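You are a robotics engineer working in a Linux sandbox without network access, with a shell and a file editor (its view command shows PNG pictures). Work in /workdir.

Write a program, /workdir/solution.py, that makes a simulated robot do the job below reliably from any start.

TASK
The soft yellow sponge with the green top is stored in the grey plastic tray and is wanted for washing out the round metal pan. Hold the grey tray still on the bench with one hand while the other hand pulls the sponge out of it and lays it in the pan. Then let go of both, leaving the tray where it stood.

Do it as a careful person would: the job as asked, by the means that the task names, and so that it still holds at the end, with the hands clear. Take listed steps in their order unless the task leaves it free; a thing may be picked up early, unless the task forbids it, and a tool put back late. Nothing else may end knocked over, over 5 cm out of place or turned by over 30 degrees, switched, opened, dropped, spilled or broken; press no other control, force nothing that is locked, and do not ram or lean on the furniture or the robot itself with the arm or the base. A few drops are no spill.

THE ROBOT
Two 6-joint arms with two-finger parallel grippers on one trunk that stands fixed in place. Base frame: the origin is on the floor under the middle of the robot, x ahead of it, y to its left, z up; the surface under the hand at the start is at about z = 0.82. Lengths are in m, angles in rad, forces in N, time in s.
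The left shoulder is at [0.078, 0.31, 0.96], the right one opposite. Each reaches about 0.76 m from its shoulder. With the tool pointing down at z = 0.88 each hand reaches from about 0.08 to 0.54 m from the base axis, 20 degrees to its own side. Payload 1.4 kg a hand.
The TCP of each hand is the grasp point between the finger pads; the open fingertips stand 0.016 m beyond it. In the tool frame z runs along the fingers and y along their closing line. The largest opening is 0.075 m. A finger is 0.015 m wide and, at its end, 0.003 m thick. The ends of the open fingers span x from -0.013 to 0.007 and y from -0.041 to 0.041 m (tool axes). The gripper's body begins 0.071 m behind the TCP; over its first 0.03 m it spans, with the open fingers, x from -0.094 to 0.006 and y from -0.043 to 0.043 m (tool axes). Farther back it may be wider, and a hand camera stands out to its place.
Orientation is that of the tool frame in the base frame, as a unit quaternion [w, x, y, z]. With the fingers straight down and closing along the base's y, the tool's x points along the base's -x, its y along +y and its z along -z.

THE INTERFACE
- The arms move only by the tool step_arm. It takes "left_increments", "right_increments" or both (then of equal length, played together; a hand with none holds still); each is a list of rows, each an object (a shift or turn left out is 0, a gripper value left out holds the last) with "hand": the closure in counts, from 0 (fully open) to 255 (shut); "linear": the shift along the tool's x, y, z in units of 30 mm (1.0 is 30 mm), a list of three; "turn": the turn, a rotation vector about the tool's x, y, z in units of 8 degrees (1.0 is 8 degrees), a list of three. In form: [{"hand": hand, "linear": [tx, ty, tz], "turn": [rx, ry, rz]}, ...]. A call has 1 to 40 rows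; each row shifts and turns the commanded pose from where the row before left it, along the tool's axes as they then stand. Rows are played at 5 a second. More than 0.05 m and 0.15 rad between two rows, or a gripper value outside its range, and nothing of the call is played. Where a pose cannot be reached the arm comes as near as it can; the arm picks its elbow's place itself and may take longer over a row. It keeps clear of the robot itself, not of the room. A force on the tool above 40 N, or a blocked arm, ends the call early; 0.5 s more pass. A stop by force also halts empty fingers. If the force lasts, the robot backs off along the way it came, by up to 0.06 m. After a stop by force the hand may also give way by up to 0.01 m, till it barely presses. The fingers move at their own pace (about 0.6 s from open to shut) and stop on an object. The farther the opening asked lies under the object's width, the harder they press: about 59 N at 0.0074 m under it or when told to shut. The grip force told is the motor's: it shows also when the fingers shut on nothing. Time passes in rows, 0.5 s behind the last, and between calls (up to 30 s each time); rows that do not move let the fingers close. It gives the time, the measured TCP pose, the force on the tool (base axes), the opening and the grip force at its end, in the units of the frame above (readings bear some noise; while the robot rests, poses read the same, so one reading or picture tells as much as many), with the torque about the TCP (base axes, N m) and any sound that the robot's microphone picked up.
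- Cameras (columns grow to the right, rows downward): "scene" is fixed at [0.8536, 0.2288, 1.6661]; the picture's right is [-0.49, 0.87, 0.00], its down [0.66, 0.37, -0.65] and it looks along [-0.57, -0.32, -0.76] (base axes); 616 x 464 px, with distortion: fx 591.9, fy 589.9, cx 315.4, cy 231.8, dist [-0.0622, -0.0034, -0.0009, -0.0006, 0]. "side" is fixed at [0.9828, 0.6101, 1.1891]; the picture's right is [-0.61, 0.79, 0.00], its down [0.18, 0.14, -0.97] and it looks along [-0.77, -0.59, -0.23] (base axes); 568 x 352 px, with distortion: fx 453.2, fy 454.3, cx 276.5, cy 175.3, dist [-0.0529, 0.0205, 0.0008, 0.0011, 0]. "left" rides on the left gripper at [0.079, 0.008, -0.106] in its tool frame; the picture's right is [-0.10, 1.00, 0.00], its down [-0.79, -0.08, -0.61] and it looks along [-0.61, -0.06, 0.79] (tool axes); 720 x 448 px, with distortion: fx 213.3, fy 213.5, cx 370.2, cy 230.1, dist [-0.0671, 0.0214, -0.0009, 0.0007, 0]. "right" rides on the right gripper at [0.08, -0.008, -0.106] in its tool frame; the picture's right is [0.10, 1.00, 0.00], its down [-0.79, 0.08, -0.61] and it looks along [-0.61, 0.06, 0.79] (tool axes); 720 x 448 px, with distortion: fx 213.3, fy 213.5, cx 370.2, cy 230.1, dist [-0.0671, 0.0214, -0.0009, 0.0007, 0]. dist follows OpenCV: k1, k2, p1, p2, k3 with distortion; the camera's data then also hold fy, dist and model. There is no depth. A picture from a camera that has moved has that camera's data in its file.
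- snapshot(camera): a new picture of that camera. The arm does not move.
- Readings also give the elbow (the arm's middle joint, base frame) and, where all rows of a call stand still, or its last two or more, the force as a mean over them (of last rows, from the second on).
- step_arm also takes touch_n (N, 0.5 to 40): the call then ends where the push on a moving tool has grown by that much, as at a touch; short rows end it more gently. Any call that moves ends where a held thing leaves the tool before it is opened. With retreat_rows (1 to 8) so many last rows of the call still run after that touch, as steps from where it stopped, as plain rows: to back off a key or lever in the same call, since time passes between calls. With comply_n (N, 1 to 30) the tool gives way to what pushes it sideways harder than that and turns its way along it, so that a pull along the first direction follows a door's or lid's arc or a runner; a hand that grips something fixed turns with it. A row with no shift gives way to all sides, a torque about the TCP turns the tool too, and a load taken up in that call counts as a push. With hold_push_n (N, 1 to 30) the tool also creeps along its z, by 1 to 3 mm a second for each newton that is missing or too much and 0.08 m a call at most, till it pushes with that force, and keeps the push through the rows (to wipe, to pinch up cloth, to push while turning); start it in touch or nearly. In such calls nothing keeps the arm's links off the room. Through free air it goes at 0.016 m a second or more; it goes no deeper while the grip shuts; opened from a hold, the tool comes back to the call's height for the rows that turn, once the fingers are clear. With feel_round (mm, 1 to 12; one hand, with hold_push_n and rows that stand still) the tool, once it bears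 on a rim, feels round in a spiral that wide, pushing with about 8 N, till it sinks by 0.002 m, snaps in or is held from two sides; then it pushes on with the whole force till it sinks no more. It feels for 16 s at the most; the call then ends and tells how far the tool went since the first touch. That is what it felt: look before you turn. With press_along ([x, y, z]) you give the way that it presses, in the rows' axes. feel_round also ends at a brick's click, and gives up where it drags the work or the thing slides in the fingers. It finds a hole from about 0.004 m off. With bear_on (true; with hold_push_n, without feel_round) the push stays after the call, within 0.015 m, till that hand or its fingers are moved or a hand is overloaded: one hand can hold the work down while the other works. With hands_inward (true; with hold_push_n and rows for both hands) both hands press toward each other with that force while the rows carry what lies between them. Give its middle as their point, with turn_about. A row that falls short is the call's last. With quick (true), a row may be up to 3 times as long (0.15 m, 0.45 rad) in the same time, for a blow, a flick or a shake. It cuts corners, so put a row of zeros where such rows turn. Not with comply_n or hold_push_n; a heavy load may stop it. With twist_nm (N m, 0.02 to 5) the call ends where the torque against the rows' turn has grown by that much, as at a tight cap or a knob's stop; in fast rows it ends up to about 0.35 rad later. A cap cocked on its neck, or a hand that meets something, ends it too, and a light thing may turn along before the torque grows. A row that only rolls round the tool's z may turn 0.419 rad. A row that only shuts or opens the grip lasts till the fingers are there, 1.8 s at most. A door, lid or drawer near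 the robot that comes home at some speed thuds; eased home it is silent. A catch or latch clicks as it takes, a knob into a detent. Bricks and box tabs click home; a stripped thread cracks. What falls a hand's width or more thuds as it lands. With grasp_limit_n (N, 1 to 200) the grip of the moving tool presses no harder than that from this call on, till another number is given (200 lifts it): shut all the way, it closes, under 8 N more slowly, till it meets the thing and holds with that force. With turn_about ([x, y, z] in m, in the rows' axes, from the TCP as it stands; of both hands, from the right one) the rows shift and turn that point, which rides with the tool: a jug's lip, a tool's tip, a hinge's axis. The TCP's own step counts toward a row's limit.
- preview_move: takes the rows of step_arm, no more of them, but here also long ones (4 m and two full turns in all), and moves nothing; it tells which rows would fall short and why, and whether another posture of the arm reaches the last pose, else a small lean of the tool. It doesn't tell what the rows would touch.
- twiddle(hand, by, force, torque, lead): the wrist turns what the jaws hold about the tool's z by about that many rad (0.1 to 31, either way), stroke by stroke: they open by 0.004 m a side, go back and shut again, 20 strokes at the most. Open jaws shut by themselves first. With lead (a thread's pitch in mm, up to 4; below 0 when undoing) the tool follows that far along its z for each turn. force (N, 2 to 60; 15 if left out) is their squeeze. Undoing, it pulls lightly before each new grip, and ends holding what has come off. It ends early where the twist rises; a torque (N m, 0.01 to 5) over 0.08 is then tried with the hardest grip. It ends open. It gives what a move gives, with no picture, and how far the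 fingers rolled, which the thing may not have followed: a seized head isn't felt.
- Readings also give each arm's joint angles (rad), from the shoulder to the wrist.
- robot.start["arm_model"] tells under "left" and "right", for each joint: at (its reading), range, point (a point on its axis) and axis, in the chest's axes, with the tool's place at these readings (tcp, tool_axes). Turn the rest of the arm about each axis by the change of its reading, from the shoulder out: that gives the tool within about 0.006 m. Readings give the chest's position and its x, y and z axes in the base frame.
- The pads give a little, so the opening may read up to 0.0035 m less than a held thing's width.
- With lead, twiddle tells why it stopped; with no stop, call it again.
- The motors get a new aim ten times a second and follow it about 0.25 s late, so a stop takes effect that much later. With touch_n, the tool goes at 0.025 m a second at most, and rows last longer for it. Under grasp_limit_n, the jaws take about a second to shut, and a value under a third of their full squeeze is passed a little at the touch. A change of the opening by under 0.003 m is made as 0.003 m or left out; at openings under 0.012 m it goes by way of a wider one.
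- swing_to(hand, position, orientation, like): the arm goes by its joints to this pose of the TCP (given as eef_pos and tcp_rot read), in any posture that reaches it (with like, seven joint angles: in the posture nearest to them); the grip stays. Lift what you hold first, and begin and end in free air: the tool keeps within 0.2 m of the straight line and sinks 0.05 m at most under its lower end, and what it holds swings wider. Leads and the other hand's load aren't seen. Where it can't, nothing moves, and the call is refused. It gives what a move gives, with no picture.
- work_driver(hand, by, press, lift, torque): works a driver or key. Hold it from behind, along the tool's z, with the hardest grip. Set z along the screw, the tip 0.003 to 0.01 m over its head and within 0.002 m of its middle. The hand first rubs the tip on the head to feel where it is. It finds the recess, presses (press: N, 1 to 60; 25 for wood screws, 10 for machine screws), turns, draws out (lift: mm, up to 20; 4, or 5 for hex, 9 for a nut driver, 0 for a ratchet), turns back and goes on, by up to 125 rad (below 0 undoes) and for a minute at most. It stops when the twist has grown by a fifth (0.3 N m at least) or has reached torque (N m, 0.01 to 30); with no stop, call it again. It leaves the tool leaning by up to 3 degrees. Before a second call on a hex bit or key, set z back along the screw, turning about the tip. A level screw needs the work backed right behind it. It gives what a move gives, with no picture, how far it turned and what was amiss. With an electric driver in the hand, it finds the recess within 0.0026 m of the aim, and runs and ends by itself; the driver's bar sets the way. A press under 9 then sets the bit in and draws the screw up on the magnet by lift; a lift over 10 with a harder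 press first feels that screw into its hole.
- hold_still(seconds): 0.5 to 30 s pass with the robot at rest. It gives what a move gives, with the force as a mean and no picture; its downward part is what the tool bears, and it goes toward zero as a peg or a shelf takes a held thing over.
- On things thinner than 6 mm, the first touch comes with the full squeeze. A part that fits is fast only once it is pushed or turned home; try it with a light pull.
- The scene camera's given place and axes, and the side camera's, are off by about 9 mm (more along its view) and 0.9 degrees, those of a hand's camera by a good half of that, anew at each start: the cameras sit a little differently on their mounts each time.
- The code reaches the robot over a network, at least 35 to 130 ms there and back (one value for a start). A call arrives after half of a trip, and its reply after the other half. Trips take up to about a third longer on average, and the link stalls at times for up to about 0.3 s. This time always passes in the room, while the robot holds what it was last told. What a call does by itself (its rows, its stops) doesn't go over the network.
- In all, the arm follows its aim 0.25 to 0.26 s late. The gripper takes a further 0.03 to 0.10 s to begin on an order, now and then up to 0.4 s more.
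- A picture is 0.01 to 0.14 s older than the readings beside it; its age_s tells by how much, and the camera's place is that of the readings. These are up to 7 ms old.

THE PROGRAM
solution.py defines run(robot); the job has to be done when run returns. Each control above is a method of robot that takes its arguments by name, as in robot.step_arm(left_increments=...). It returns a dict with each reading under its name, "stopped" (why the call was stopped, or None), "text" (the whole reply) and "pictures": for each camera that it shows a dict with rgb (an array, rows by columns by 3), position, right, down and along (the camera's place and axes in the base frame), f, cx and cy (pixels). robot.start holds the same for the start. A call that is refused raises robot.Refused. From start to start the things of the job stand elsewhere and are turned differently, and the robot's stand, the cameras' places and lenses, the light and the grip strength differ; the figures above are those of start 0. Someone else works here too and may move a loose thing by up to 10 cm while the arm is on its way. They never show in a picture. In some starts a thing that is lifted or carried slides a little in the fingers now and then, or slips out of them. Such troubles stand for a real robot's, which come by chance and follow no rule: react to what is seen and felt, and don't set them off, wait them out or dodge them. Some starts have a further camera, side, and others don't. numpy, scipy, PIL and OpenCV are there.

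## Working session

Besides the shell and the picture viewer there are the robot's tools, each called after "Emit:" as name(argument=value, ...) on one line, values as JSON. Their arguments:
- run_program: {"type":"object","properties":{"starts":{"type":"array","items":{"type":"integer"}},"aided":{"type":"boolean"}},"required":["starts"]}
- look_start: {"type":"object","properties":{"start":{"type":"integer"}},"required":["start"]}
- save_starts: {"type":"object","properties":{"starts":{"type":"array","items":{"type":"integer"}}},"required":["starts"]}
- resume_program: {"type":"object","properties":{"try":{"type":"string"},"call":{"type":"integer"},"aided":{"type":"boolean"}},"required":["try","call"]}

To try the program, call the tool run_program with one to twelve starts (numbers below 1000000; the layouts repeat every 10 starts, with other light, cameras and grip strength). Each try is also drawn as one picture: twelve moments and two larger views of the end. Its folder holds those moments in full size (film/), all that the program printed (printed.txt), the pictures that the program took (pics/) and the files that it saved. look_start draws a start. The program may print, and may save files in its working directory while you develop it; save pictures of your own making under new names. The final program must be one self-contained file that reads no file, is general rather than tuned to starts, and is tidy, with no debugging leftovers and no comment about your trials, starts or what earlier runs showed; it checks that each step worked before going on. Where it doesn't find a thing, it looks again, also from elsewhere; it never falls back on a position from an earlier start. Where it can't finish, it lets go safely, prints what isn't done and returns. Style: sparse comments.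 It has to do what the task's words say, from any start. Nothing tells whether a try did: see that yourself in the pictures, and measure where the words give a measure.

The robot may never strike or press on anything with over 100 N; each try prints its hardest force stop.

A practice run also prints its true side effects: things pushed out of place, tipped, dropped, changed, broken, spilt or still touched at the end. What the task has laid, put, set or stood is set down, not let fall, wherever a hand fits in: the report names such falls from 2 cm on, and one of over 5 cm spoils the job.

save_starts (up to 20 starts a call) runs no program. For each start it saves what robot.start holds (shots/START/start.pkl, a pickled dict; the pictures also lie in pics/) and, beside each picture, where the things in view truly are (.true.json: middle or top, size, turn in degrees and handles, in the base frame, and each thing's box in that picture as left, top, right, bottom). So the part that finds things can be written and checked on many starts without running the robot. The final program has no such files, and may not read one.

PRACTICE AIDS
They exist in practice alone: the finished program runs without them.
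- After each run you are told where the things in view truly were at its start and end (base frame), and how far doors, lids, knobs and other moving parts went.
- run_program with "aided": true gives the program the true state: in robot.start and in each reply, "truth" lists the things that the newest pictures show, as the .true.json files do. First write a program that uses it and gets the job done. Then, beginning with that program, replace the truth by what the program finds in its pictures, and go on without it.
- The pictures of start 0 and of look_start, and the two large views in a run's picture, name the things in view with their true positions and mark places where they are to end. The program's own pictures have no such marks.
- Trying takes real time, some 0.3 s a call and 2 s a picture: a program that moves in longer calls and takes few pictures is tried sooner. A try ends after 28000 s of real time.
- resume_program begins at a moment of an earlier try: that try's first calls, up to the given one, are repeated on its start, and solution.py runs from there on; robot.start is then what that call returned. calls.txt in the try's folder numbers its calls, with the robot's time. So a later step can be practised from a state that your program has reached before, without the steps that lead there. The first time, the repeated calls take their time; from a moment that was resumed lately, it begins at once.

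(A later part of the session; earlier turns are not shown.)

Emit:
run_program(starts=[8,9,10,11,12,14,15,16,17,18,19,22], aided=true)

```text
start 8: the program ran to its end; ended at 72 s after 43 calls; force stops 0; side effects: none; picture: runs/011_start8/film.png
truly, at the start (base frame, m): parts tray middle [0.377, 0.07, 0.84], turned 0.0 degrees; sponge middle [0.378, 0.07, 0.84]; soil pan middle [0.417, -0.278, 0.845], turned 18.0 degrees; battery cell middle [0.537, -0.27, 0.852], turned -70.0 degrees; battery cell middle [0.537, -0.45, 0.852], turned -70.0 degrees; red servo horn middle [0.593, 0.296, 0.863], turned to 50.0 degrees (shut -80.0, open 80.0); servo middle [0.59, 0.31, 0.838], turned -96.0 degrees; circuit board middle [0.592, -0.15, 0.828], turned -89.0 degrees; blue servo horn middle [0.587, 0.215, 0.863], turned to -40.0 degrees (shut -80.0, open 80.0); servo middle [0.59, 0.23, 0.838], turned -86.0 degrees; circuit board middle [0.592, -0.05, 0.828], turned -90.0 degrees; board programmer flash key middle [0.692, -0.175, 0.865], slid to -0.0 (shut 0.0, open 0.003); cell tester contact arm middle [0.724, -0.3, 0.935], turned to 110.0 degrees (shut 0.0, open 110.0); cell tester test key middle [0.702, -0.38, 0.867], slid to -0.0 (shut 0.0, open 0.003)
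truly, at the end (base frame, m): parts tray middle [0.373, 0.07, 0.84], turned 1.0 degrees; sponge middle [0.416, -0.281, 0.84]; soil pan middle [0.417, -0.278, 0.845], turned 18.0 degrees; battery cell middle [0.537, -0.27, 0.852], turned -70.0 degrees; battery cell middle [0.537, -0.45, 0.852], turned -70.0 degrees; circuit board middle [0.592, -0.15, 0.828], turned -89.0 degrees; board programmer flash key middle [0.692, -0.175, 0.865], slid to -0.0 (shut 0.0, open 0.003); cell tester contact arm middle [0.724, -0.3, 0.935], turned to 110.0 degrees (shut 0.0, open 110.0); circuit board middle [0.592, -0.05, 0.828], turned -90.0 degrees; circuit board middle [0.592, 0.05, 0.828], turned -92.0 degrees; blue servo horn middle [0.587, 0.215, 0.863], turned to -40.0 degrees (shut -80.0, open 80.0); servo middle [0.59, 0.23, 0.838], turned -86.0 degrees; board programmer firmware dial middle [0.742, -0.156, 0.872], turned to 0.0 degrees (shut 0.0, open 120.0); red servo horn middle [0.593, 0.296, 0.863], turned to 50.0 degrees (shut -80.0, open 80.0); servo middle [0.59, 0.31, 0.838], turned -96.0 degrees; board programmer safety lid middle [0.713, -0.052, 0.876], turned to -0.0 degrees (shut 0.0, open 100.0)
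truly, parts that move: red servo horn turns from -80 (shut) to 80 (open) degrees: 50 at the start, 50 to 50 on the way, 50 at the end; blue servo horn turns from -80 (shut) to 80 (open) degrees: -40 at the start, -40 to -40 on the way, -40 at the end; board programmer flash key slides from 0 (shut) to 3 (open) mm: -0 at the start, -0 to -0 on the way, -0 at the end; cell tester contact arm turns from 0 (shut) to 110 (open) degrees: 110 at the start, 110 to 110 on the way, 110 at the end; cell tester test key slides from 0 (shut) to 3 (open) mm: -0 at the start, -0 to -0 on the way, -0 at the end; servo tester dial turns from 0 (shut) to 120 (open) degrees: 0 at the start, 0 to 0 on the way, 0 at the end; board programmer safety lid turns from 0 (shut) to 100 (open) degrees: -0 at the start, -0 to -0 on the way, -0 at the end; board programmer firmware dial turns from 0 (shut) to 120 (open) degrees: 0 at the start, 0 to 0 on the way, 0 at the end

start 9: the program ran to its end; ended at 64 s after 40 calls; force stops 0; side effects: none; picture: runs/011_start9/film.png
truly, at the start (base frame, m): parts tray middle [0.425, 0.07, 0.84], turned 0.0 degrees; sponge middle [0.426, 0.07, 0.84]; soil pan middle [0.439, -0.245, 0.845], turned -74.0 degrees; battery cell middle [0.585, -0.27, 0.852], turned -70.0 degrees; battery cell middle [0.585, -0.45, 0.852], turned -70.0 degrees; circuit board middle [0.642, -0.15, 0.828], turned -89.0 degrees; red servo horn middle [0.643, 0.296, 0.863], turned to 50.0 degrees (shut -80.0, open 80.0); servo middle [0.64, 0.31, 0.838], turned -96.0 degrees; circuit board middle [0.642, -0.05, 0.828], turned -90.0 degrees; servo middle [0.64, 0.23, 0.838], turned -86.0 degrees
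truly, at the end (base frame, m): parts tray middle [0.424, 0.07, 0.84], turned 1.0 degrees; sponge middle [0.437, -0.245, 0.84]; soil pan middle [0.439, -0.245, 0.845], turned -74.0 degrees; battery cell middle [0.585, -0.27, 0.852], turned -70.0 degrees; circuit board middle [0.642, -0.15, 0.828], turned -89.0 degrees; battery cell middle [0.585, -0.45, 0.852], turned -70.0 degrees; circuit board middle [0.642, -0.05, 0.828], turned -90.0 degrees; board programmer flash key middle [0.742, -0.175, 0.865], slid to -0.0 (shut 0.0, open 0.003); circuit board middle [0.642, 0.05, 0.828], turned -92.0 degrees; cell tester contact arm middle [0.774, -0.3, 0.935], turned to 110.0 degrees (shut 0.0, open 110.0); cell tester test key middle [0.752, -0.38, 0.867], slid to -0.0 (shut 0.0, open 0.003); servo middle [0.64, 0.23, 0.838], turned -86.0 degrees; board programmer firmware dial middle [0.792, -0.156, 0.872], turned to 0.0 degrees (shut 0.0, open 120.0); red servo horn middle [0.643, 0.296, 0.863], turned to 50.0 degrees (shut -80.0, open 80.0); board programmer safety lid middle [0.763, -0.052, 0.876], turned to -0.0 degrees (shut 0.0, open 100.0); servo middle [0.64, 0.31, 0.838], turned -96.0 degrees
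truly, parts that move: red servo horn turns from -80 (shut) to 80 (open) degrees: 50 at the start, 50 to 50 on the way, 50 at the end; board programmer safety lid turns from 0 (shut) to 100 (open) degrees: -0 at the start, -0 to -0 on the way, -0 at the end; board programmer flash key slides from 0 (shut) to 3 (open) mm: -0 at the start, -0 to -0 on the way, -0 at the end; servo tester dial turns from 0 (shut) to 120 (open) degrees: 0 at the start, 0 to 0 on the way, 0 at the end; board programmer firmware dial turns from 0 (shut) to 120 (open) degrees: 0 at the start, 0 to 0 on the way, 0 at the end; blue servo horn turns from -80 (shut) to 80 (open) degrees: -40 at the start, -40 to -40 on the way, -40 at the end; cell tester contact arm turns from 0 (shut) to 110 (open) degrees: 110 at the start, 110 to 110 on the way, 110 at the end; cell tester test key slides from 0 (shut) to 3 (open) mm: -0 at the start, -0 to -0 on the way, -0 at the end

start 10: the program ran to its end; ended at 65 s after 41 calls; force stops 0; side effects: none; picture: runs/011_start10/film.png
truly, at the start (base frame, m): parts tray middle [0.392, 0.12, 0.84], turned 0.0 degrees; sponge middle [0.393, 0.12, 0.84]; soil pan middle [0.418, -0.186, 0.845], turned -18.0 degrees; battery cell middle [0.552, -0.22, 0.852], turned -70.0 degrees; circuit board middle [0.592, -0.1, 0.828], turned -89.0 degrees; red servo horn middle [0.593, 0.346, 0.863], turned to 50.0 degrees (shut -80.0, open 80.0); servo middle [0.59, 0.36, 0.838], turned -96.0 degrees; battery cell middle [0.552, -0.4, 0.852], turned -70.0 degrees; blue servo horn middle [0.587, 0.265, 0.863], turned to -40.0 degrees (shut -80.0, open 80.0); circuit board middle [0.592, 0.0, 0.828], turned -90.0 degrees; servo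 middle [0.59, 0.28, 0.838], turned -86.0 degrees; board programmer flash key middle [0.692, -0.125, 0.865], slid to -0.0 (shut 0.0, open 0.003); cell tester contact arm middle [0.724, -0.25, 0.935], turned to 110.0 degrees (shut 0.0, open 110.0); circuit board middle [0.592, 0.1, 0.828], turned -92.0 degrees
truly, at the end (base frame, m): parts tray middle [0.392, 0.12, 0.84], turned 0.0 degrees; sponge middle [0.417, -0.185, 0.84]; soil pan middle [0.418, -0.186, 0.845], turned -18.0 degrees; battery cell middle [0.552, -0.22, 0.852], turned -70.0 degrees; circuit board middle [0.592, -0.1, 0.828], turned -89.0 degrees; battery cell middle [0.552, -0.4, 0.852], turned -70.0 degrees; blue servo horn middle [0.587, 0.265, 0.863], turned to -40.0 degrees (shut -80.0, open 80.0); circuit board middle [0.592, 0.1, 0.828], turned -92.0 degrees; servo middle [0.59, 0.28, 0.838], turned -86.0 degrees; circuit board middle [0.592, 0.0, 0.828], turned -90.0 degrees; board programmer flash key middle [0.692, -0.125, 0.865], slid to -0.0 (shut 0.0, open 0.003); red servo horn middle [0.593, 0.346, 0.863], turned to 50.0 degrees (shut -80.0, open 80.0); cell tester contact arm middle [0.724, -0.25, 0.935], turned to 110.0 degrees (shut 0.0, open 110.0); servo middle [0.59, 0.36, 0.838], turned -96.0 degrees; cell tester test key middle [0.702, -0.33, 0.867], slid to -0.0 (shut 0.0, open 0.003); board programmer firmware dial middle [0.742, -0.106, 0.872], turned to 0.0 degrees (shut 0.0, open 120.0)
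truly, parts that move: red servo horn turns from -80 (shut) to 80 (open) degrees: 50 at the start, 50 to 50 on the way, 50 at the end; blue servo horn turns from -80 (shut) to 80 (open) degrees: -40 at the start, -40 to -40 on the way, -40 at the end; board programmer flash key slides from 0 (shut) to 3 (open) mm: -0 at the start, -0 to -0 on the way, -0 at the end; cell tester contact arm turns from 0 (shut) to 110 (open) degrees: 110 at the start, 110 to 110 on the way, 110 at the end; board programmer safety lid turns from 0 (shut) to 100 (open) degrees: -0 at the start, -0 to -0 on the way, -0 at the end; servo tester dial turns from 0 (shut) to 120 (open) degrees: 0 at the start, 0 to 0 on the way, 0 at the end; board programmer firmware dial turns from 0 (shut) to 120 (open) degrees: 0 at the start, 0 to 0 on the way, 0 at the end; cell tester test key slides from 0 (shut) to 3 (open) mm: -0 at the start, -0 to -0 on the way, -0 at the end

start 11: the program ran to its end; ended at 63 s after 39 calls; force stops 0; side effects: none; picture: runs/011_start11/film.png
truly, at the start (base frame, m): parts tray middle [0.452, 0.07, 0.84], turned 0.0 degrees; sponge middle [0.453, 0.07, 0.84]; soil pan middle [0.432, -0.317, 0.845], turned 1.0 degrees; red servo horn middle [0.593, 0.296, 0.863], turned to 50.0 degrees (shut -80.0, open 80.0); servo middle [0.59, 0.31, 0.838], turned -96.0 degrees; battery cell middle [0.612, -0.27, 0.852], turned -70.0 degrees; circuit board middle [0.592, -0.15, 0.828], turned -89.0 degrees; blue servo horn middle [0.587, 0.215, 0.863], turned to -40.0 degrees (shut -80.0, open 80.0); servo middle [0.59, 0.23, 0.838], turned -86.0 degrees; battery cell middle [0.612, -0.45, 0.852], turned -70.0 degrees; circuit board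 middle [0.592, -0.05, 0.828], turned -90.0 degrees; board programmer flash key middle [0.692, -0.175, 0.865], slid to -0.0 (shut 0.0, open 0.003); cell tester contact arm middle [0.724, -0.3, 0.935], turned to 110.0 degrees (shut 0.0, open 110.0)
truly, at the end (base frame, m): parts tray middle [0.452, 0.069, 0.84], turned 0.0 degrees; sponge middle [0.429, -0.321, 0.84]; soil pan middle [0.432, -0.317, 0.845], turned 1.0 degrees; battery cell middle [0.612, -0.27, 0.852], turned -70.0 degrees; battery cell middle [0.612, -0.45, 0.852], turned -70.0 degrees; circuit board middle [0.592, 0.05, 0.828], turned -92.0 degrees; blue servo horn middle [0.587, 0.215, 0.863], turned to -40.0 degrees (shut -80.0, open 80.0); circuit board middle [0.592, -0.15, 0.828], turned -89.0 degrees; servo middle [0.59, 0.23, 0.838], turned -86.0 degrees; cell tester test key middle [0.702, -0.38, 0.867], slid to -0.0 (shut 0.0, open 0.003); cell tester contact arm middle [0.724, -0.3, 0.935], turned to 110.0 degrees (shut 0.0, open 110.0); circuit board middle [0.592, -0.05, 0.828], turned -90.0 degrees; board programmer flash key middle [0.692, -0.175, 0.865], slid to -0.0 (shut 0.0, open 0.003); red servo horn middle [0.593, 0.296, 0.863], turned to 50.0 degrees (shut -80.0, open 80.0); servo middle [0.59, 0.31, 0.838], turned -96.0 degrees; servo tester dial middle [0.7, 0.14, 0.882], turned to 0.0 degrees (shut 0.0, open 120.0)
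truly, parts that move: red servo horn turns from -80 (shut) to 80 (open) degrees: 50 at the start, 50 to 50 on the way, 50 at the end; blue servo horn turns from -80 (shut) to 80 (open) degrees: -40 at the start, -40 to -40 on the way, -40 at the end; board programmer flash key slides from 0 (shut) to 3 (open) mm: -0 at the start, -0 to -0 on the way, -0 at the end; cell tester contact arm turns from 0 (shut) to 110 (open) degrees: 110 at the start, 110 to 110 on the way, 110 at the end; board programmer safety lid turns from 0 (shut) to 100 (open) degrees: -0 at the start, -0 to -0 on the way, -0 at the end; servo tester dial turns from 0 (shut) to 120 (open) degrees: 0 at the start, 0 to 0 on the way, 0 at the end; board programmer firmware dial turns from 0 (shut) to 120 (open) degrees: 0 at the start, 0 to 0 on the way, 0 at the end; cell tester test key slides from 0 (shut) to 3 (open) mm: -0 at the start, -0 to -0 on the way, -0 at the end

start 12: the program ran to its end; ended at 63 s after 38 calls; force stops 0; side effects: none; picture: runs/011_start12/film.png
truly, at the start (base frame, m): parts tray middle [0.397, 0.07, 0.84], turned 0.0 degrees; sponge middle [0.398, 0.07, 0.84]; soil pan middle [0.4, -0.136, 0.845], turned 137.0 degrees; battery cell middle [0.557, -0.27, 0.852], turned -70.0 degrees; circuit board middle [0.592, -0.15, 0.828], turned -89.0 degrees; red servo horn middle [0.593, 0.296, 0.863], turned to 50.0 degrees (shut -80.0, open 80.0); servo middle [0.59, 0.31, 0.838], turned -96.0 degrees; circuit board middle [0.592, -0.05, 0.828], turned -90.0 degrees; battery cell middle [0.557, -0.45, 0.852], turned -70.0 degrees; blue servo horn middle [0.587, 0.215, 0.863], turned to -40.0 degrees (shut -80.0, open 80.0); servo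 middle [0.59, 0.23, 0.838], turned -86.0 degrees; circuit board middle [0.592, 0.05, 0.828], turned -92.0 degrees; board programmer flash key middle [0.692, -0.175, 0.865], slid to -0.0 (shut 0.0, open 0.003); gear motor middle [0.62, 0.674, 0.839], turned -82.0 degrees
truly, at the end (base frame, m): parts tray middle [0.397, 0.07, 0.84], turned 1.0 degrees; sponge middle [0.397, -0.138, 0.84]; soil pan middle [0.4, -0.136, 0.845], turned 137.0 degrees; battery cell middle [0.557, -0.27, 0.852], turned -70.0 degrees; circuit board middle [0.592, -0.15, 0.828], turned -89.0 degrees; circuit board middle [0.592, -0.05, 0.828], turned -90.0 degrees; circuit board middle [0.592, 0.05, 0.828], turned -92.0 degrees; blue servo horn middle [0.587, 0.215, 0.863], turned to -40.0 degrees (shut -80.0, open 80.0); board programmer flash key middle [0.692, -0.175, 0.865], slid to -0.0 (shut 0.0, open 0.003); servo middle [0.59, 0.23, 0.838], turned -86.0 degrees; board programmer safety lid middle [0.713, -0.052, 0.876], turned to -0.0 degrees (shut 0.0, open 100.0); red servo horn middle [0.593, 0.296, 0.863], turned to 50.0 degrees (shut -80.0, open 80.0); board programmer firmware dial middle [0.742, -0.156, 0.872], turned to 0.0 degrees (shut 0.0, open 120.0); servo middle [0.59, 0.31, 0.838], turned -96.0 degrees; battery cell middle [0.557, -0.45, 0.852], turned -70.0 degrees; cell tester contact arm middle [0.724, -0.3, 0.935], turned to 110.0 degrees (shut 0.0, open 110.0)
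truly, parts that move: red servo horn turns from -80 (shut) to 80 (open) degrees: 50 at the start, 50 to 50 on the way, 50 at the end; blue servo horn turns from -80 (shut) to 80 (open) degrees: -40 at the start, -40 to -40 on the way, -40 at the end; board programmer flash key slides from 0 (shut) to 3 (open) mm: -0 at the start, -0 to -0 on the way, -0 at the end; board programmer safety lid turns from 0 (shut) to 100 (open) degrees: -0 at the start, -0 to -0 on the way, -0 at the end; servo tester dial turns from 0 (shut) to 120 (open) degrees: 0 at the start, 0 to 0 on the way, 0 at the end; board programmer firmware dial turns from 0 (shut) to 120 (open) degrees: 0 at the start, 0 to 0 on the way, 0 at the end; cell tester contact arm turns from 0 (shut) to 110 (open) degrees: 110 at the start, 110 to 110 on the way, 110 at the end

start 14: the program ran to its end; ended at 61 s after 37 calls; force stops 0; side effects: none; picture: runs/011_start14/film.png
truly, at the start (base frame, m): parts tray middle [0.384, 0.02, 0.84], turned 0.0 degrees; sponge middle [0.384, 0.02, 0.84]; soil pan middle [0.442, -0.183, 0.845], turned -119.0 degrees; red servo horn middle [0.593, 0.246, 0.863], turned to 50.0 degrees (shut -80.0, open 80.0); battery cell middle [0.544, -0.32, 0.852], turned -70.0 degrees; servo middle [0.59, 0.26, 0.838], turned -96.0 degrees; blue servo horn middle [0.587, 0.165, 0.863], turned to -40.0 degrees (shut -80.0, open 80.0); servo middle [0.59, 0.18, 0.838], turned -86.0 degrees; circuit board middle [0.592, -0.2, 0.828], turned -89.0 degrees; circuit board middle [0.592, -0.1, 0.828], turned -90.0 degrees; circuit board middle [0.592, 0.0, 0.828], turned -92.0 degrees; board programmer flash key middle [0.692, -0.225, 0.865], slid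 to -0.0 (shut 0.0, open 0.003); battery cell middle [0.544, -0.5, 0.852], turned -70.0 degrees; board programmer safety lid middle [0.713, -0.102, 0.876], turned to -0.0 degrees (shut 0.0, open 100.0)
truly, at the end (base frame, m): parts tray middle [0.384, 0.02, 0.84], turned 0.0 degrees; sponge middle [0.44, -0.184, 0.84]; soil pan middle [0.442, -0.183, 0.845], turned -119.0 degrees; battery cell middle [0.544, -0.32, 0.852], turned -70.0 degrees; circuit board middle [0.592, -0.2, 0.828], turned -89.0 degrees; circuit board middle [0.592, -0.1, 0.828], turned -90.0 degrees; board programmer flash key middle [0.692, -0.225, 0.865], slid to -0.0 (shut 0.0, open 0.003); circuit board middle [0.592, 0.0, 0.828], turned -92.0 degrees; board programmer safety lid middle [0.713, -0.102, 0.876], turned to -0.0 degrees (shut 0.0, open 100.0); board programmer firmware dial middle [0.742, -0.206, 0.872], turned to 0.0 degrees (shut 0.0, open 120.0); blue servo horn middle [0.587, 0.165, 0.863], turned to -40.0 degrees (shut -80.0, open 80.0); servo middle [0.59, 0.18, 0.838], turned -86.0 degrees; cell tester contact arm middle [0.724, -0.35, 0.935], turned to 110.0 degrees (shut 0.0, open 110.0); battery cell middle [0.544, -0.5, 0.852], turned -70.0 degrees; red servo horn middle [0.593, 0.246, 0.863], turned to 50.0 degrees (shut -80.0, open 80.0); cell tester test key middle [0.702, -0.43, 0.867], slid to -0.0 (shut 0.0, open 0.003)
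truly, parts that move: red servo horn turns from -80 (shut) to 80 (open) degrees: 50 at the start, 50 to 50 on the way, 50 at the end; blue servo horn turns from -80 (shut) to 80 (open) degrees: -40 at the start, -40 to -40 on the way, -40 at the end; board programmer flash key slides from 0 (shut) to 3 (open) mm: -0 at the start, -0 to -0 on the way, -0 at the end; board programmer safety lid turns from 0 (shut) to 100 (open) degrees: -0 at the start, -0 to -0 on the way, -0 at the end; board programmer firmware dial turns from 0 (shut) to 120 (open) degrees: 0 at the start, 0 to 0 on the way, 0 at the end; servo tester dial turns from 0 (shut) to 120 (open) degrees: 0 at the start, 0 to 0 on the way, 0 at the end; cell tester contact arm turns from 0 (shut) to 110 (open) degrees: 110 at the start, 110 to 110 on the way, 110 at the end; cell tester test key slides from 0 (shut) to 3 (open) mm: -0 at the start, -0 to -0 on the way, -0 at the end

start 15: the program ran to its end; ended at 68 s after 44 calls; force stops 0; side effects: none; picture: runs/011_start15/film.png
truly, at the start (base frame, m): parts tray middle [0.377, 0.12, 0.84], turned 0.0 degrees; sponge middle [0.378, 0.12, 0.84]; soil pan middle [0.393, -0.18, 0.845], turned 80.0 degrees; battery cell middle [0.537, -0.22, 0.852], turned -70.0 degrees; circuit board middle [0.592, -0.1, 0.828], turned -89.0 degrees; red servo horn middle [0.593, 0.346, 0.863], turned to 50.0 degrees (shut -80.0, open 80.0); servo middle [0.59, 0.36, 0.838], turned -96.0 degrees; circuit board middle [0.592, 0.0, 0.828], turned -90.0 degrees; battery cell middle [0.537, -0.4, 0.852], turned -70.0 degrees; blue servo horn middle [0.587, 0.265, 0.863], turned to -40.0 degrees (shut -80.0, open 80.0); servo middle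 [0.59, 0.28, 0.838], turned -86.0 degrees; board programmer flash key middle [0.692, -0.125, 0.865], slid to -0.0 (shut 0.0, open 0.003); circuit board middle [0.592, 0.1, 0.828], turned -92.0 degrees; cell tester contact arm middle [0.724, -0.25, 0.935], turned to 110.0 degrees (shut 0.0, open 110.0)
truly, at the end (base frame, m): parts tray middle [0.377, 0.125, 0.84], turned 0.0 degrees; sponge middle [0.391, -0.18, 0.84]; soil pan middle [0.393, -0.18, 0.845], turned 80.0 degrees; battery cell middle [0.537, -0.22, 0.852], turned -70.0 degrees; circuit board middle [0.592, -0.1, 0.828], turned -89.0 degrees; battery cell middle [0.537, -0.4, 0.852], turned -70.0 degrees; blue servo horn middle [0.587, 0.265, 0.863], turned to -40.0 degrees (shut -80.0, open 80.0); circuit board middle [0.592, 0.0, 0.828], turned -90.0 degrees; servo middle [0.59, 0.28, 0.838], turned -86.0 degrees; circuit board middle [0.592, 0.1, 0.828], turned -92.0 degrees; board programmer flash key middle [0.692, -0.125, 0.865], slid to -0.0 (shut 0.0, open 0.003); red servo horn middle [0.593, 0.346, 0.863], turned to 50.0 degrees (shut -80.0, open 80.0); cell tester contact arm middle [0.724, -0.25, 0.935], turned to 110.0 degrees (shut 0.0, open 110.0); servo middle [0.59, 0.36, 0.838], turned -96.0 degrees; board programmer firmware dial middle [0.742, -0.106, 0.872], turned to 0.0 degrees (shut 0.0, open 120.0); board programmer safety lid middle [0.713, -0.002, 0.876], turned to -0.0 degrees (shut 0.0, open 100.0)
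truly, parts that move: red servo horn turns from -80 (shut) to 80 (open) degrees: 50 at the start, 50 to 50 on the way, 50 at the end; blue servo horn turns from -80 (shut) to 80 (open) degrees: -40 at the start, -40 to -40 on the way, -40 at the end; board programmer flash key slides from 0 (shut) to 3 (open) mm: -0 at the start, -0 to -0 on the way, -0 at the end; cell tester contact arm turns from 0 (shut) to 110 (open) degrees: 110 at the start, 110 to 110 on the way, 110 at the end; board programmer safety lid turns from 0 (shut) to 100 (open) degrees: -0 at the start, -0 to -0 on the way, -0 at the end; servo tester dial turns from 0 (shut) to 120 (open) degrees: 0 at the start, 0 to 0 on the way, 0 at the end; board programmer firmware dial turns from 0 (shut) to 120 (open) degrees: 0 at the start, 0 to 0 on the way, 0 at the end; cell tester test key slides from 0 (shut) to 3 (open) mm: -0 at the start, -0 to -0 on the way, -0 at the end

start 16: the program ran to its end; ended at 64 s after 42 calls; force stops 0; side effects: none; picture: runs/011_start16/film.png
truly, at the start (base frame, m): parts tray middle [0.431, 0.07, 0.84], turned 0.0 degrees; sponge middle [0.432, 0.07, 0.84]; soil pan middle [0.436, -0.21, 0.845], turned 39.0 degrees; battery cell middle [0.591, -0.27, 0.852], turned -70.0 degrees; servo middle [0.64, 0.31, 0.838], turned -96.0 degrees; circuit board middle [0.642, -0.15, 0.828], turned -89.0 degrees; circuit board middle [0.642, -0.05, 0.828], turned -90.0 degrees; blue servo horn middle [0.637, 0.215, 0.863], turned to -40.0 degrees (shut -80.0, open 80.0); servo middle [0.64, 0.23, 0.838], turned -86.0 degrees; battery cell middle [0.591, -0.45, 0.852], turned -70.0 degrees
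truly, at the end (base frame, m): parts tray middle [0.432, 0.071, 0.84], turned 1.0 degrees; sponge middle [0.434, -0.213, 0.84]; soil pan middle [0.436, -0.21, 0.845], turned 39.0 degrees; battery cell middle [0.591, -0.27, 0.852], turned -70.0 degrees; circuit board middle [0.642, -0.15, 0.828], turned -89.0 degrees; blue servo horn middle [0.637, 0.215, 0.863], turned to -40.0 degrees (shut -80.0, open 80.0); circuit board middle [0.642, -0.05, 0.828], turned -90.0 degrees; circuit board middle [0.642, 0.05, 0.828], turned -92.0 degrees; servo middle [0.64, 0.23, 0.838], turned -86.0 degrees; battery cell middle [0.591, -0.45, 0.852], turned -70.0 degrees; board programmer flash key middle [0.742, -0.175, 0.865], slid to -0.0 (shut 0.0, open 0.003); red servo horn middle [0.643, 0.296, 0.863], turned to 50.0 degrees (shut -80.0, open 80.0); servo middle [0.64, 0.31, 0.838], turned -96.0 degrees; cell tester contact arm middle [0.774, -0.3, 0.935], turned to 110.0 degrees (shut 0.0, open 110.0); board programmer firmware dial middle [0.792, -0.156, 0.872], turned to 0.0 degrees (shut 0.0, open 120.0); board programmer safety lid middle [0.763, -0.052, 0.876], turned to -0.0 degrees (shut 0.0, open 100.0)
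truly, parts that move: blue servo horn turns from -80 (shut) to 80 (open) degrees: -40 at the start, -40 to -40 on the way, -40 at the end; board programmer safety lid turns from 0 (shut) to 100 (open) degrees: -0 at the start, -0 to -0 on the way, -0 at the end; board programmer flash key slides from 0 (shut) to 3 (open) mm: -0 at the start, -0 to -0 on the way, -0 at the end; servo tester dial turns from 0 (shut) to 120 (open) degrees: 0 at the start, 0 to 0 on the way, 0 at the end; board programmer firmware dial turns from 0 (shut) to 120 (open) degrees: 0 at the start, 0 to 0 on the way, 0 at the end; red servo horn turns from -80 (shut) to 80 (open) degrees: 50 at the start, 50 to 50 on the way, 50 at the end; cell tester contact arm turns from 0 (shut) to 110 (open) degrees: 110 at the start, 110 to 110 on the way, 110 at the end; cell tester test key slides from 0 (shut) to 3 (open) mm: -0 at the start, -0 to -0 on the way, -0 at the end

start 17: the program ran to its end; ended at 67 s after 41 calls; force stops 0; side effects: none; picture: runs/011_start17/film.png
truly, at the start (base frame, m): parts tray middle [0.405, 0.02, 0.84], turned 0.0 degrees; sponge middle [0.405, 0.02, 0.84]; soil pan middle [0.421, -0.223, 0.845], turned 119.0 degrees; red servo horn middle [0.593, 0.246, 0.863], turned to 50.0 degrees (shut -80.0, open 80.0); servo middle [0.59, 0.26, 0.838], turned -96.0 degrees; blue servo horn middle [0.587, 0.165, 0.863], turned to -40.0 degrees (shut -80.0, open 80.0); battery cell middle [0.565, -0.32, 0.852], turned -70.0 degrees; servo middle [0.59, 0.18, 0.838], turned -86.0 degrees; circuit board middle [0.592, -0.2, 0.828], turned -89.0 degrees; circuit board middle [0.592, -0.1, 0.828], turned -90.0 degrees; circuit board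 middle [0.592, 0.0, 0.828], turned -92.0 degrees; board programmer flash key middle [0.692, -0.225, 0.865], slid to -0.0 (shut 0.0, open 0.003)
truly, at the end (base frame, m): parts tray middle [0.404, 0.019, 0.84], turned 0.0 degrees; sponge middle [0.419, -0.223, 0.84]; soil pan middle [0.421, -0.223, 0.845], turned 119.0 degrees; battery cell middle [0.565, -0.32, 0.852], turned -70.0 degrees; circuit board middle [0.592, -0.2, 0.828], turned -89.0 degrees; circuit board middle [0.592, -0.1, 0.828], turned -90.0 degrees; board programmer flash key middle [0.692, -0.225, 0.865], slid to -0.0 (shut 0.0, open 0.003); circuit board middle [0.592, 0.0, 0.828], turned -92.0 degrees; blue servo horn middle [0.587, 0.165, 0.863], turned to -40.0 degrees (shut -80.0, open 80.0); servo middle [0.59, 0.18, 0.838], turned -86.0 degrees; board programmer safety lid middle [0.713, -0.102, 0.876], turned to -0.0 degrees (shut 0.0, open 100.0); battery cell middle [0.565, -0.5, 0.852], turned -70.0 degrees; board programmer firmware dial middle [0.742, -0.206, 0.872], turned to 0.0 degrees (shut 0.0, open 120.0); cell tester contact arm middle [0.724, -0.35, 0.935], turned to 110.0 degrees (shut 0.0, open 110.0); red servo horn middle [0.593, 0.246, 0.863], turned to 50.0 degrees (shut -80.0, open 80.0); servo middle [0.59, 0.26, 0.838], turned -96.0 degrees
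truly, parts that move: red servo horn turns from -80 (shut) to 80 (open) degrees: 50 at the start, 50 to 50 on the way, 50 at the end; blue servo horn turns from -80 (shut) to 80 (open) degrees: -40 at the start, -40 to -40 on the way, -40 at the end; board programmer flash key slides from 0 (shut) to 3 (open) mm: -0 at the start, -0 to -0 on the way, -0 at the end; board programmer safety lid turns from 0 (shut) to 100 (open) degrees: -0 at the start, -0 to -0 on the way, -0 at the end; servo tester dial turns from 0 (shut) to 120 (open) degrees: 0 at the start, 0 to 0 on the way, 0 at the end; board programmer firmware dial turns from 0 (shut) to 120 (open) degrees: 0 at the start, 0 to 0 on the way, 0 at the end; cell tester contact arm turns from 0 (shut) to 110 (open) degrees: 110 at the start, 110 to 110 on the way, 110 at the end

start 18: the program ran to its end; ended at 67 s after 40 calls; force stops 0; side effects: sponge is still touched; picture: runs/011_start18/film.png
truly, at the start (base frame, m): parts tray middle [0.377, 0.07, 0.84], turned 0.0 degrees; sponge middle [0.378, 0.07, 0.84]; soil pan middle [0.417, -0.278, 0.845], turned 18.0 degrees; battery cell middle [0.537, -0.27, 0.852], turned -70.0 degrees; circuit board middle [0.592, -0.15, 0.828], turned -89.0 degrees; battery cell middle [0.537, -0.45, 0.852], turned -70.0 degrees; red servo horn middle [0.593, 0.296, 0.863], turned to 50.0 degrees (shut -80.0, open 80.0); servo middle [0.59, 0.31, 0.838], turned -96.0 degrees; blue servo horn middle [0.587, 0.215, 0.863], turned to -40.0 degrees (shut -80.0, open 80.0); circuit board middle [0.592, -0.05, 0.828], turned -90.0 degrees; servo middle [0.59, 0.23, 0.838], turned -86.0 degrees; board programmer flash key middle [0.692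, -0.175, 0.865], slid to -0.0 (shut 0.0, open 0.003); cell tester contact arm middle [0.724, -0.3, 0.935], turned to 110.0 degrees (shut 0.0, open 110.0); cell tester test key middle [0.702, -0.38, 0.867], slid to -0.0 (shut 0.0, open 0.003); circuit board middle [0.592, 0.05, 0.828], turned -92.0 degrees
truly, at the end (base frame, m): parts tray middle [0.375, 0.07, 0.84], turned 1.0 degrees; sponge middle [0.419, -0.268, 0.9]; soil pan middle [0.417, -0.278, 0.845], turned 18.0 degrees; battery cell middle [0.537, -0.27, 0.852], turned -70.0 degrees; battery cell middle [0.537, -0.45, 0.852], turned -70.0 degrees; circuit board middle [0.592, -0.15, 0.828], turned -89.0 degrees; board programmer flash key middle [0.692, -0.175, 0.865], slid to -0.0 (shut 0.0, open 0.003); cell tester contact arm middle [0.724, -0.3, 0.935], turned to 110.0 degrees (shut 0.0, open 110.0); cell tester test key middle [0.702, -0.38, 0.867], slid to -0.0 (shut 0.0, open 0.003); circuit board middle [0.592, -0.05, 0.828], turned -90.0 degrees; circuit board middle [0.592, 0.05, 0.828], turned -92.0 degrees; blue servo horn middle [0.587, 0.215, 0.863], turned to -40.0 degrees (shut -80.0, open 80.0); servo middle [0.59, 0.23, 0.838], turned -86.0 degrees; board programmer firmware dial middle [0.742, -0.156, 0.872], turned to 0.0 degrees (shut 0.0, open 120.0); red servo horn middle [0.593, 0.296, 0.863], turned to 50.0 degrees (shut -80.0, open 80.0); servo middle [0.59, 0.31, 0.838], turned -96.0 degrees
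truly, parts that move: red servo horn turns from -80 (shut) to 80 (open) degrees: 50 at the start, 50 to 50 on the way, 50 at the end; blue servo horn turns from -80 (shut) to 80 (open) degrees: -40 at the start, -40 to -40 on the way, -40 at the end; board programmer flash key slides from 0 (shut) to 3 (open) mm: -0 at the start, -0 to -0 on the way, -0 at the end; cell tester contact arm turns from 0 (shut) to 110 (open) degrees: 110 at the start, 110 to 110 on the way, 110 at the end; cell tester test key slides from 0 (shut) to 3 (open) mm: -0 at the start, -0 to -0 on the way, -0 at the end; board programmer safety lid turns from 0 (shut) to 100 (open) degrees: -0 at the start, -0 to -0 on the way, -0 at the end; servo tester dial turns from 0 (shut) to 120 (open) degrees: 0 at the start, 0 to 0 on the way, 0 at the end; board programmer firmware dial turns from 0 (shut) to 120 (open) degrees: 0 at the start, 0 to 0 on the way, 0 at the end

start 19: the program ran to its end; ended at 59 s after 38 calls; force stops 0; side effects: none; picture: runs/011_start19/film.png
truly, at the start (base frame, m): parts tray middle [0.425, 0.07, 0.84], turned 0.0 degrees; sponge middle [0.426, 0.07, 0.84]; soil pan middle [0.439, -0.245, 0.845], turned -74.0 degrees; battery cell middle [0.585, -0.27, 0.852], turned -70.0 degrees; servo middle [0.64, 0.31, 0.838], turned -96.0 degrees; circuit board middle [0.642, -0.15, 0.828], turned -89.0 degrees; circuit board middle [0.642, -0.05, 0.828], turned -90.0 degrees; blue servo horn middle [0.637, 0.215, 0.863], turned to -40.0 degrees (shut -80.0, open 80.0); servo middle [0.64, 0.23, 0.838], turned -86.0 degrees; battery cell middle [0.585, -0.45, 0.852], turned -70.0 degrees
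truly, at the end (base frame, m): parts tray middle [0.425, 0.069, 0.84], turned 0.0 degrees; sponge middle [0.435, -0.246, 0.84]; soil pan middle [0.439, -0.245, 0.845], turned -74.0 degrees; battery cell middle [0.585, -0.27, 0.852], turned -70.0 degrees; circuit board middle [0.642, -0.15, 0.828], turned -89.0 degrees; battery cell middle [0.585, -0.45, 0.852], turned -70.0 degrees; blue servo horn middle [0.637, 0.215, 0.863], turned to -40.0 degrees (shut -80.0, open 80.0); circuit board middle [0.642, 0.05, 0.828], turned -92.0 degrees; servo middle [0.64, 0.23, 0.838], turned -86.0 degrees; circuit board middle [0.642, -0.05, 0.828], turned -90.0 degrees; board programmer flash key middle [0.742, -0.175, 0.865], slid to -0.0 (shut 0.0, open 0.003); red servo horn middle [0.643, 0.296, 0.863], turned to 50.0 degrees (shut -80.0, open 80.0); servo middle [0.64, 0.31, 0.838], turned -96.0 degrees; cell tester contact arm middle [0.774, -0.3, 0.935], turned to 110.0 degrees (shut 0.0, open 110.0); cell tester test key middle [0.752, -0.38, 0.867], slid to -0.0 (shut 0.0, open 0.003); board programmer firmware dial middle [0.792, -0.156, 0.872], turned to 0.0 degrees (shut 0.0, open 120.0)
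truly, parts that move: blue servo horn turns from -80 (shut) to 80 (open) degrees: -40 at the start, -40 to -40 on the way, -40 at the end; board programmer safety lid turns from 0 (shut) to 100 (open) degrees: -0 at the start, -0 to -0 on the way, -0 at the end; board programmer flash key slides from 0 (shut) to 3 (open) mm: -0 at the start, -0 to -0 on the way, -0 at the end; servo tester dial turns from 0 (shut) to 120 (open) degrees: 0 at the start, 0 to 0 on the way, 0 at the end; board programmer firmware dial turns from 0 (shut) to 120 (open) degrees: 0 at the start, 0 to 0 on the way, 0 at the end; red servo horn turns from -80 (shut) to 80 (open) degrees: 50 at the start, 50 to 50 on the way, 50 at the end; cell tester contact arm turns from 0 (shut) to 110 (open) degrees: 110 at the start, 110 to 110 on the way, 110 at the end; cell tester test key slides from 0 (shut) to 3 (open) mm: -0 at the start, -0 to -0 on the way, -0 at the end

start 22: the program ran to its end; ended at 66 s after 42 calls; force stops 0; side effects: none; picture: runs/011_start22/film.png
truly, at the start (base frame, m): parts tray middle [0.397, 0.07, 0.84], turned 0.0 degrees; sponge middle [0.398, 0.07, 0.84]; soil pan middle [0.4, -0.136, 0.845], turned 137.0 degrees; battery cell middle [0.557, -0.27, 0.852], turned -70.0 degrees; servo middle [0.59, 0.31, 0.838], turned -96.0 degrees; circuit board middle [0.592, -0.15, 0.828], turned -89.0 degrees; circuit board middle [0.592, -0.05, 0.828], turned -90.0 degrees; blue servo horn middle [0.587, 0.215, 0.863], turned to -40.0 degrees (shut -80.0, open 80.0); circuit board middle [0.592, 0.05, 0.828], turned -92.0 degrees; servo middle [0.59, 0.23, 0.838], turned -86.0 degrees; gear motor middle [0.62, 0.674, 0.839], turned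 -82.0 degrees
truly, at the end (base frame, m): parts tray middle [0.397, 0.07, 0.84], turned 0.0 degrees; sponge middle [0.399, -0.136, 0.84]; soil pan middle [0.4, -0.136, 0.845], turned 137.0 degrees; battery cell middle [0.557, -0.27, 0.852], turned -70.0 degrees; circuit board middle [0.592, -0.15, 0.828], turned -89.0 degrees; circuit board middle [0.592, -0.05, 0.828], turned -90.0 degrees; circuit board middle [0.592, 0.05, 0.828], turned -92.0 degrees; blue servo horn middle [0.587, 0.215, 0.863], turned to -40.0 degrees (shut -80.0, open 80.0); board programmer flash key middle [0.692, -0.175, 0.865], slid to -0.0 (shut 0.0, open 0.003); servo middle [0.59, 0.23, 0.838], turned -86.0 degrees; board programmer safety lid middle [0.713, -0.052, 0.876], turned to -0.0 degrees (shut 0.0, open 100.0); red servo horn middle [0.593, 0.296, 0.863], turned to 50.0 degrees (shut -80.0, open 80.0); board programmer firmware dial middle [0.742, -0.156, 0.872], turned to 0.0 degrees (shut 0.0, open 120.0); servo middle [0.59, 0.31, 0.838], turned -96.0 degrees; battery cell middle [0.557, -0.45, 0.852], turned -70.0 degrees; cell tester contact arm middle [0.724, -0.3, 0.935], turned to 110.0 degrees (shut 0.0, open 110.0)
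truly, parts that move: blue servo horn turns from -80 (shut) to 80 (open) degrees: -40 at the start, -40 to -40 on the way, -40 at the end; board programmer safety lid turns from 0 (shut) to 100 (open) degrees: -0 at the start, -0 to -0 on the way, -0 at the end; board programmer flash key slides from 0 (shut) to 3 (open) mm: -0 at the start, -0 to -0 on the way, -0 at the end; servo tester dial turns from 0 (shut) to 120 (open) degrees: 0 at the start, 0 to 0 on the way, 0 at the end; board programmer firmware dial turns from 0 (shut) to 120 (open) degrees: 0 at the start, 0 to 0 on the way, 0 at the end; cell tester contact arm turns from 0 (shut) to 110 (open) degrees: 110 at the start, 110 to 110 on the way, 110 at the end; red servo horn turns from -80 (shut) to 80 (open) degrees: 50 at the start, 50 to 50 on the way, 50 at the end
```

```bash
cd /workdir && cat runs/011_start18/notes.txt; for s in 8 9 10 11 12 14 15 16 17 18 19 22; do echo "== $s"; sed -n '/^at left/,/tray r/p' runs/011_start$s/notes.txt | cut -c1-110; grep -h "setback\|TEXT" runs/011_start$s/notes.txt; done
```

```text
   TRUTH parts tray [377.  70. 840.] 0.0 0 
   TRUTH sponge [378.  70. 840.]   0.856
   TRUTH soil pan [ 417. -278.  845.] 18.0 0 
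survey [353.3  69.  818.5] r[-0. -0.  0.] s1.00 [349.6  70.6 811.2] r[-0.  -0.   0.6] s0.88 [ 406.8 -283.5  816.6] r[-0. -0.  0.] s0.99
1 tray l [376.8  65.4 817.1] r[-0.6  1.7  0.5] s1.00 | sp [ 1.5 -1.3] -1.2
2 tray r [379.9  83.4 825.1] r[ 0.9 -1.   1.1] s0.98 | sp [ 1.8 -0.1] -1.3
plan 18.9 [-73.5  27.5  38.9] [-90.   0. -56.] [ 1.8 -0.1 34.8] [-1.3  9.  -8. ] [ 7.1 -5.8 36. ]
3 tray l [377.5  65.5 822.1] r[-0.3 -0.1  0.5] s0.96 | sp [ 1.8 -1.6] -1.0
4 tray l [376.3  65.4 820.5] r[ 0.2 -0.   0.8] s0.92 | sp [ 1.8 -1.3] -1.8
at left [-1.4 -0.6 -0.2] [-0.  -0.1 -0.3] F [1.3 0.8 2.1] w 21.1 0.1
at left [-0.5 -0.8 -0.6] [-0.3 -0.1 -0.4] F [1.2 0.1 1.3] w 10.2 0.0
   TRUTH parts tray [375.  70. 840.] 0.0 0 
   TRUTH sponge [376.  70. 840.]   0.856
at left [-0.7 -0.5 -0.7] [-0.3 -0.1 -0.6] F [-1.4 -0.1  2.2] w 3.7 9.1
at left [-0.7 -0.6 -0.7] [-0.3 -0.1 -0.6] F [-1.   0.1  2.4] w 3.7 9.9
5 tray r [379.7  67.1 819.8] r[ 0.  -0.   0.8] s0.98 | sp [2.5 0.3] -0.9
plan 19.4 [-74.2  26.9  38.2] [-90.6   0.1 -56.3] [ 2.5  0.3 34.8] [-0.9  9.  -8. ] [ 7.2 -5.7 36. ]
6 tray r [375.9  61.7 821. ] r[-0.6  0.9  0.9] s1.00 | sp [ 0.9 -0.2] -0.9
7 tray r [373.2  66.5 820.3] r[0.5 0.6 1.2] s0.95 | sp [ 0.9 -0.2] -0.9
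at right [ 1.5 -0.1  0.6] [-0.2 -0.2  0.1] F [-1.  -2.1  0.4] w 75.1 0.1
   TRUTH sponge [376.  72. 840.]   0.856
at right [ 1.2  0.4 -1.7] [-0.2 -0.4  0.2] F [-0.5 -0.7  1.6] w 53.7 4.3
8 sponge right [376.8  66.3 823.3] r[-0.2 -1.4 -0.9] s1.00 [ 2.4 -1.2 29.8] [ 0.9  9.  -7. ] [ 1.2  0.4 29.1] [ 0.2  8.8 -8.4] 0.0537 4.3
   TRUTH sponge [379.  54. 895.]   0.912
at right [-1.5 -2.4 -1.6] [-0.5  0.7  0.3] F [-1.8 -1.3 -2.9] w 50.7 5.7
   TRUTH sponge [ 410. -191.  908.]   0.926
9 sponge right [ 414.1 -204.3  885.6] r[-0.8 -0.5 -0.3] s0.94 [ 1.9 -2.1 33.1] [ 0.6  9.7 -7.1] [ 2.4 -1.2 29.8] [ 0.9  9.  -7. ] 0.0507 4.5
10 pan right [ 421.3 -287.6  823.9] r[ 0.7 -1.4  0. ] s1.00
   TRUTH sponge [ 415. -273.  917.]   0.934
11 sponge right [ 418.4 -288.   888. ] r[-0.6  0.1  0.6] s0.97 [ 1.9 -2.5 33.1] [ 0.2 10.2 -7.2] [ 1.9 -2.1 33.1] [ 0.6  9.7 -7.1] 0.0507 4.3
12 pan right [ 420.  -295.5  813.5] r[-0.6 -0.8 -0. ] s1.00
   TRUTH sponge [ 416. -278.  903.]   0.92
   TRUTH sponge [ 415. -278.  901.]   0.918
   TRUTH sponge [ 417. -280.  845.]   0.862
at right [ 1.2 -1.3 -0.3] [ 0.   0.3 -0.1] F [0.1 0.  2.2] w 50.7 4.8
   TRUTH sponge [ 416. -278.  840.]   0.856
   TRUTH sponge [ 419. -267.  899.]   0.93
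   TRUTH sponge [ 419. -269.  900.]   0.93
13 snap
== 8
at left [-3.7 -0.4 -3.4] [-0.   0.8 -0.3] F [0.1 0.9 2.1] w 20.7 0.0
   TRUTH parts tray [374.  70. 840.] 0.0 0 
   TRUTH sponge [376.  70. 840.]   0.856
at left [-4.2 -0.2 -3.8] [-0.   1.  -0.4] F [0.6 0.2 1.5] w 9.2 0.0
   TRUTH sponge [374.  70. 840.]   0.856
at left [-4.1 -0.2 -3.8] [-0.   1.  -0.4] F [0.1 0.3 1.8] w 3.7 7.2
at left [-4.1 -0.3 -3.8] [-0.   1.  -0.4] F [0.4 0.5 2. ] w 3.7 7.1
5 tray r [377.4  66.8 819.8] r[ 0.3 -0.1  0.7] s0.96 | sp [ 2.4 -0.2] -1.1
== 9
at left [-0.2  0.7 -0.8] [ 0.2 -0.1 -0.2] F [ 0.7 -0.3  1.3] w 21.3 0.1
at left [-0.7  0.9 -1.6] [ 0.2 -0.1 -0.2] F [1.1 0.8 0.7] w 8.7 0.1
at left [-0.6  1.  -1.7] [ 0.3 -0.1 -0.1] F [-0.2  0.2  1.6] w 3.3 55.6
at left [-0.6  0.8 -1.7] [ 0.1 -0.1 -0.1] F [ 0.4 -0.1  1.2] w 3.6 14.0
5 tray r [422.9  67.7 820.4] r[ 0.6  0.  -2.3] s0.95 | sp [2.3 0.1] -1.4
== 10
at left [-0.8 -0.7  0.4] [ 0.2 -0.  -0. ] F [-0.7  1.1  2. ] w 20.9 0.0
at left [-0.7 -0.4  0.3] [ 0.2 -0.  -0. ] F [-0.9  0.5  2.1] w 9.9 0.1
at left [-0.6 -0.3  0.3] [ 0.2 -0.  -0. ] F [-0.7  0.   1.8] w 3.8 10.5
at left [-0.6 -0.4  0.3] [ 0.2 -0.  -0. ] F [-1.4  0.6  1.4] w 3.8 10.3
5 tray r [402.7 117.2 819.9] r[0.1 0.1 2.8] s0.98 | sp [1.7 0.2] -0.9
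== 11
at left [-0.4 -0.9  0.9] [-0.   0.1 -0.1] F [ 0.1 -0.2  1.5] w 20.6 0.1
at left [-0.6 -0.8 -0.5] [-0.1 -0.2 -0.2] F [-0.1 -0.1  1.5] w 9.1 0.0
at left [-0.7 -0.9 -0.5] [-0.  -0.3 -0.1] F [-0.6  0.1  2.2] w 3.8 7.9
at left [-0.7 -0.9 -0.5] [-0.  -0.3 -0.1] F [0.7 1.  0.9] w 3.8 7.3
5 tray r [452.5  70.3 819.7] r[ 0.   0.  -3.6] s0.93 | sp [1.8 0.2] -1.0
== 12
at left [-0.1 -0.  -1. ] [-0.  -0.2  0.1] F [-0.3  1.4  1.4] w 20.5 0.0
at left [ 0.2  0.4 -1.1] [-0.1 -0.2  0.1] F [-1.   1.2  2.3] w 8.7 0.1
at left [-0.1 -0.1 -1.2] [ 0.  -0.2  0. ] F [-2.4 -0.1  2.1] w 3.0 60.2
at left [ 0.2  0.3 -1.2] [ 0.  -0.3  0.2] F [-0.1 -0.1  2.7] w 3.8 15.1
5 tray r [401.4  68.7 820.2] r[ 0.2 -0.   0.2] s0.98 | sp [ 1.5 -0.1] -1.2
== 14
at left [-0.3  0.4  0.3] [-0.1 -0.2  0.2] F [ 0.2 -0.1  1.5] w 21.2 0.0
at left [-0.9  0.8 -0.8] [ 0.2 -0.2  0.1] F [-1.7  0.9  1.7] w 8.4 0.1
   TRUTH sponge [389.  30. 840.]   0.856
at left [ 0.2  0.8 -0.2] [ 0.  -0.4  0.3] F [0.1 0.3 2.3] w 4.0 6.7
at left [ 0.2  0.8 -0.3] [ 0.  -0.3  0.2] F [0.  0.  1.7] w 3.8 14.0
5 tray r [390.2  18.6 819. ] r[ 0.3 -0.2  2.5] s0.97 | sp [ 6.7 10.8] 9.1
== 15
at left [-3.6  1.8 -6.2] [0.8 1.  0.1] F [1.  0.3 2.1] w 20.5 0.1
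   TRUTH parts tray [376. 122. 840.] -1.0 0 
at left [-3.3  2.3 -6.2] [0.8 1.  0.1] F [ 0.2 -1.1  0.5] w 9.4 0.0
   TRUTH parts tray [377. 125. 840.] 0.0 0 
   TRUTH sponge [377. 123. 840.]   0.856
at left [-3.6  1.9 -6.3] [0.5 1.  0.4] F [0.4 0.8 1.4] w 3.9 6.8
at left [-3.2  2.6 -6.2] [0.5 0.9 0.4] F [ 0.3 -1.9  2. ] w 3.9 12.6
5 tray r [380.1 115.7 820.7] r[ 0.  -0.1 -0.8] s0.98 | sp [ 1.8 -0.8] -0.5
== 16
at left [-1.1 -0.3 -0.6] [ 0.4 -0.2  0.1] F [1.5 0.6 3.4] w 20.6 0.0
at left [-1.3  0.  -1. ] [ 0.4 -0.3  0.1] F [0.5 0.3 1.2] w 9.4 0.0
   TRUTH parts tray [431.  72. 840.] 0.0 0 
at left [-1.2  0.2 -0.9] [ 0.2 -0.4  0.2] F [-0.5  0.   1.3] w 3.2 55.0
at left [-1.5 -0.4 -1. ] [ 0.3 -0.4  0.1] F [-2.   1.6  1.7] w 3.8 13.8
5 tray r [431.2  66.1 819.8] r[-0.2  0.1 -1.6] s0.96 | sp [ 1.4 -0.4] -1.2
== 17
at left [-0.5  0.3  0.8] [ 0.1 -0.2  0.2] F [0.2 0.7 1.8] w 21.2 0.0
at left [-1.   0.8  0.3] [ 0.2 -0.  -0. ] F [-1.2  1.   1.8] w 8.0 0.1
   TRUTH sponge [405.  18. 840.]   0.856
at left [ 0.1  0.9 -0.7] [ 0.2 -0.4  0. ] F [-0.4  1.3  2.3] w 4.0 7.2
at left [ 0.1  0.9 -0.7] [ 0.2 -0.4  0. ] F [-0.9  0.7  2.5] w 4.0 7.2
5 tray r [400.5   3.1 819.2] r[ 0.   0.1 -1.8] s0.98 | sp [ 2.  -0.7] -3.1
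== 18
at left [-1.4 -0.6 -0.2] [-0.  -0.1 -0.3] F [1.3 0.8 2.1] w 21.1 0.1
at left [-0.5 -0.8 -0.6] [-0.3 -0.1 -0.4] F [1.2 0.1 1.3] w 10.2 0.0
   TRUTH parts tray [375.  70. 840.] 0.0 0 
   TRUTH sponge [376.  70. 840.]   0.856
at left [-0.7 -0.5 -0.7] [-0.3 -0.1 -0.6] F [-1.4 -0.1  2.2] w 3.7 9.1
at left [-0.7 -0.6 -0.7] [-0.3 -0.1 -0.6] F [-1.   0.1  2.4] w 3.7 9.9
5 tray r [379.7  67.1 819.8] r[ 0.  -0.   0.8] s0.98 | sp [2.5 0.3] -0.9
== 19
at left [-1.4 -0.8 -2.4] [ 0.1  0.4 -0. ] F [ 1.8 -0.3  2.5] w 20.5 0.0
at left [-1.4 -1.6 -2.7] [0.1 0.3 0. ] F [0.9 1.6 1.6] w 8.9 0.1
at left [-1.2 -2.  -2.7] [-0.2  0.3 -0. ] F [ 0.3 -0.7  0.9] w 3.8 9.7
at left [-1.2 -2.  -2.7] [-0.2  0.3 -0. ] F [ 0.2 -0.8  0.5] w 3.8 10.1
5 tray r [421.   65.7 820.5] r[-0.2 -0.1 -3.5] s0.98 | sp [1.6 0. ] -2.5
== 22
at left [-0.   0.4 -1. ] [ 0.  -0.4  0.2] F [0.6 0.6 1.9] w 21.0 0.0
at left [ 0.2  0.5 -1.3] [ 0.  -0.6  0.2] F [0.9 0.7 1.3] w 9.8 0.1
at left [-0.1  0.4 -1.9] [ 0.  -0.4  0.2] F [ 0.5 -0.3  1.8] w 3.2 60.2
at left [-0.4  0.1 -2. ] [ 0.  -0.3  0. ] F [-0.8 -0.1  0.7] w 3.8 15.4
5 tray r [400.5  67.9 820.5] r[ 0.1 -0.1 -0.2] s0.99 | sp [ 1.7 -0.1] -0.7
```

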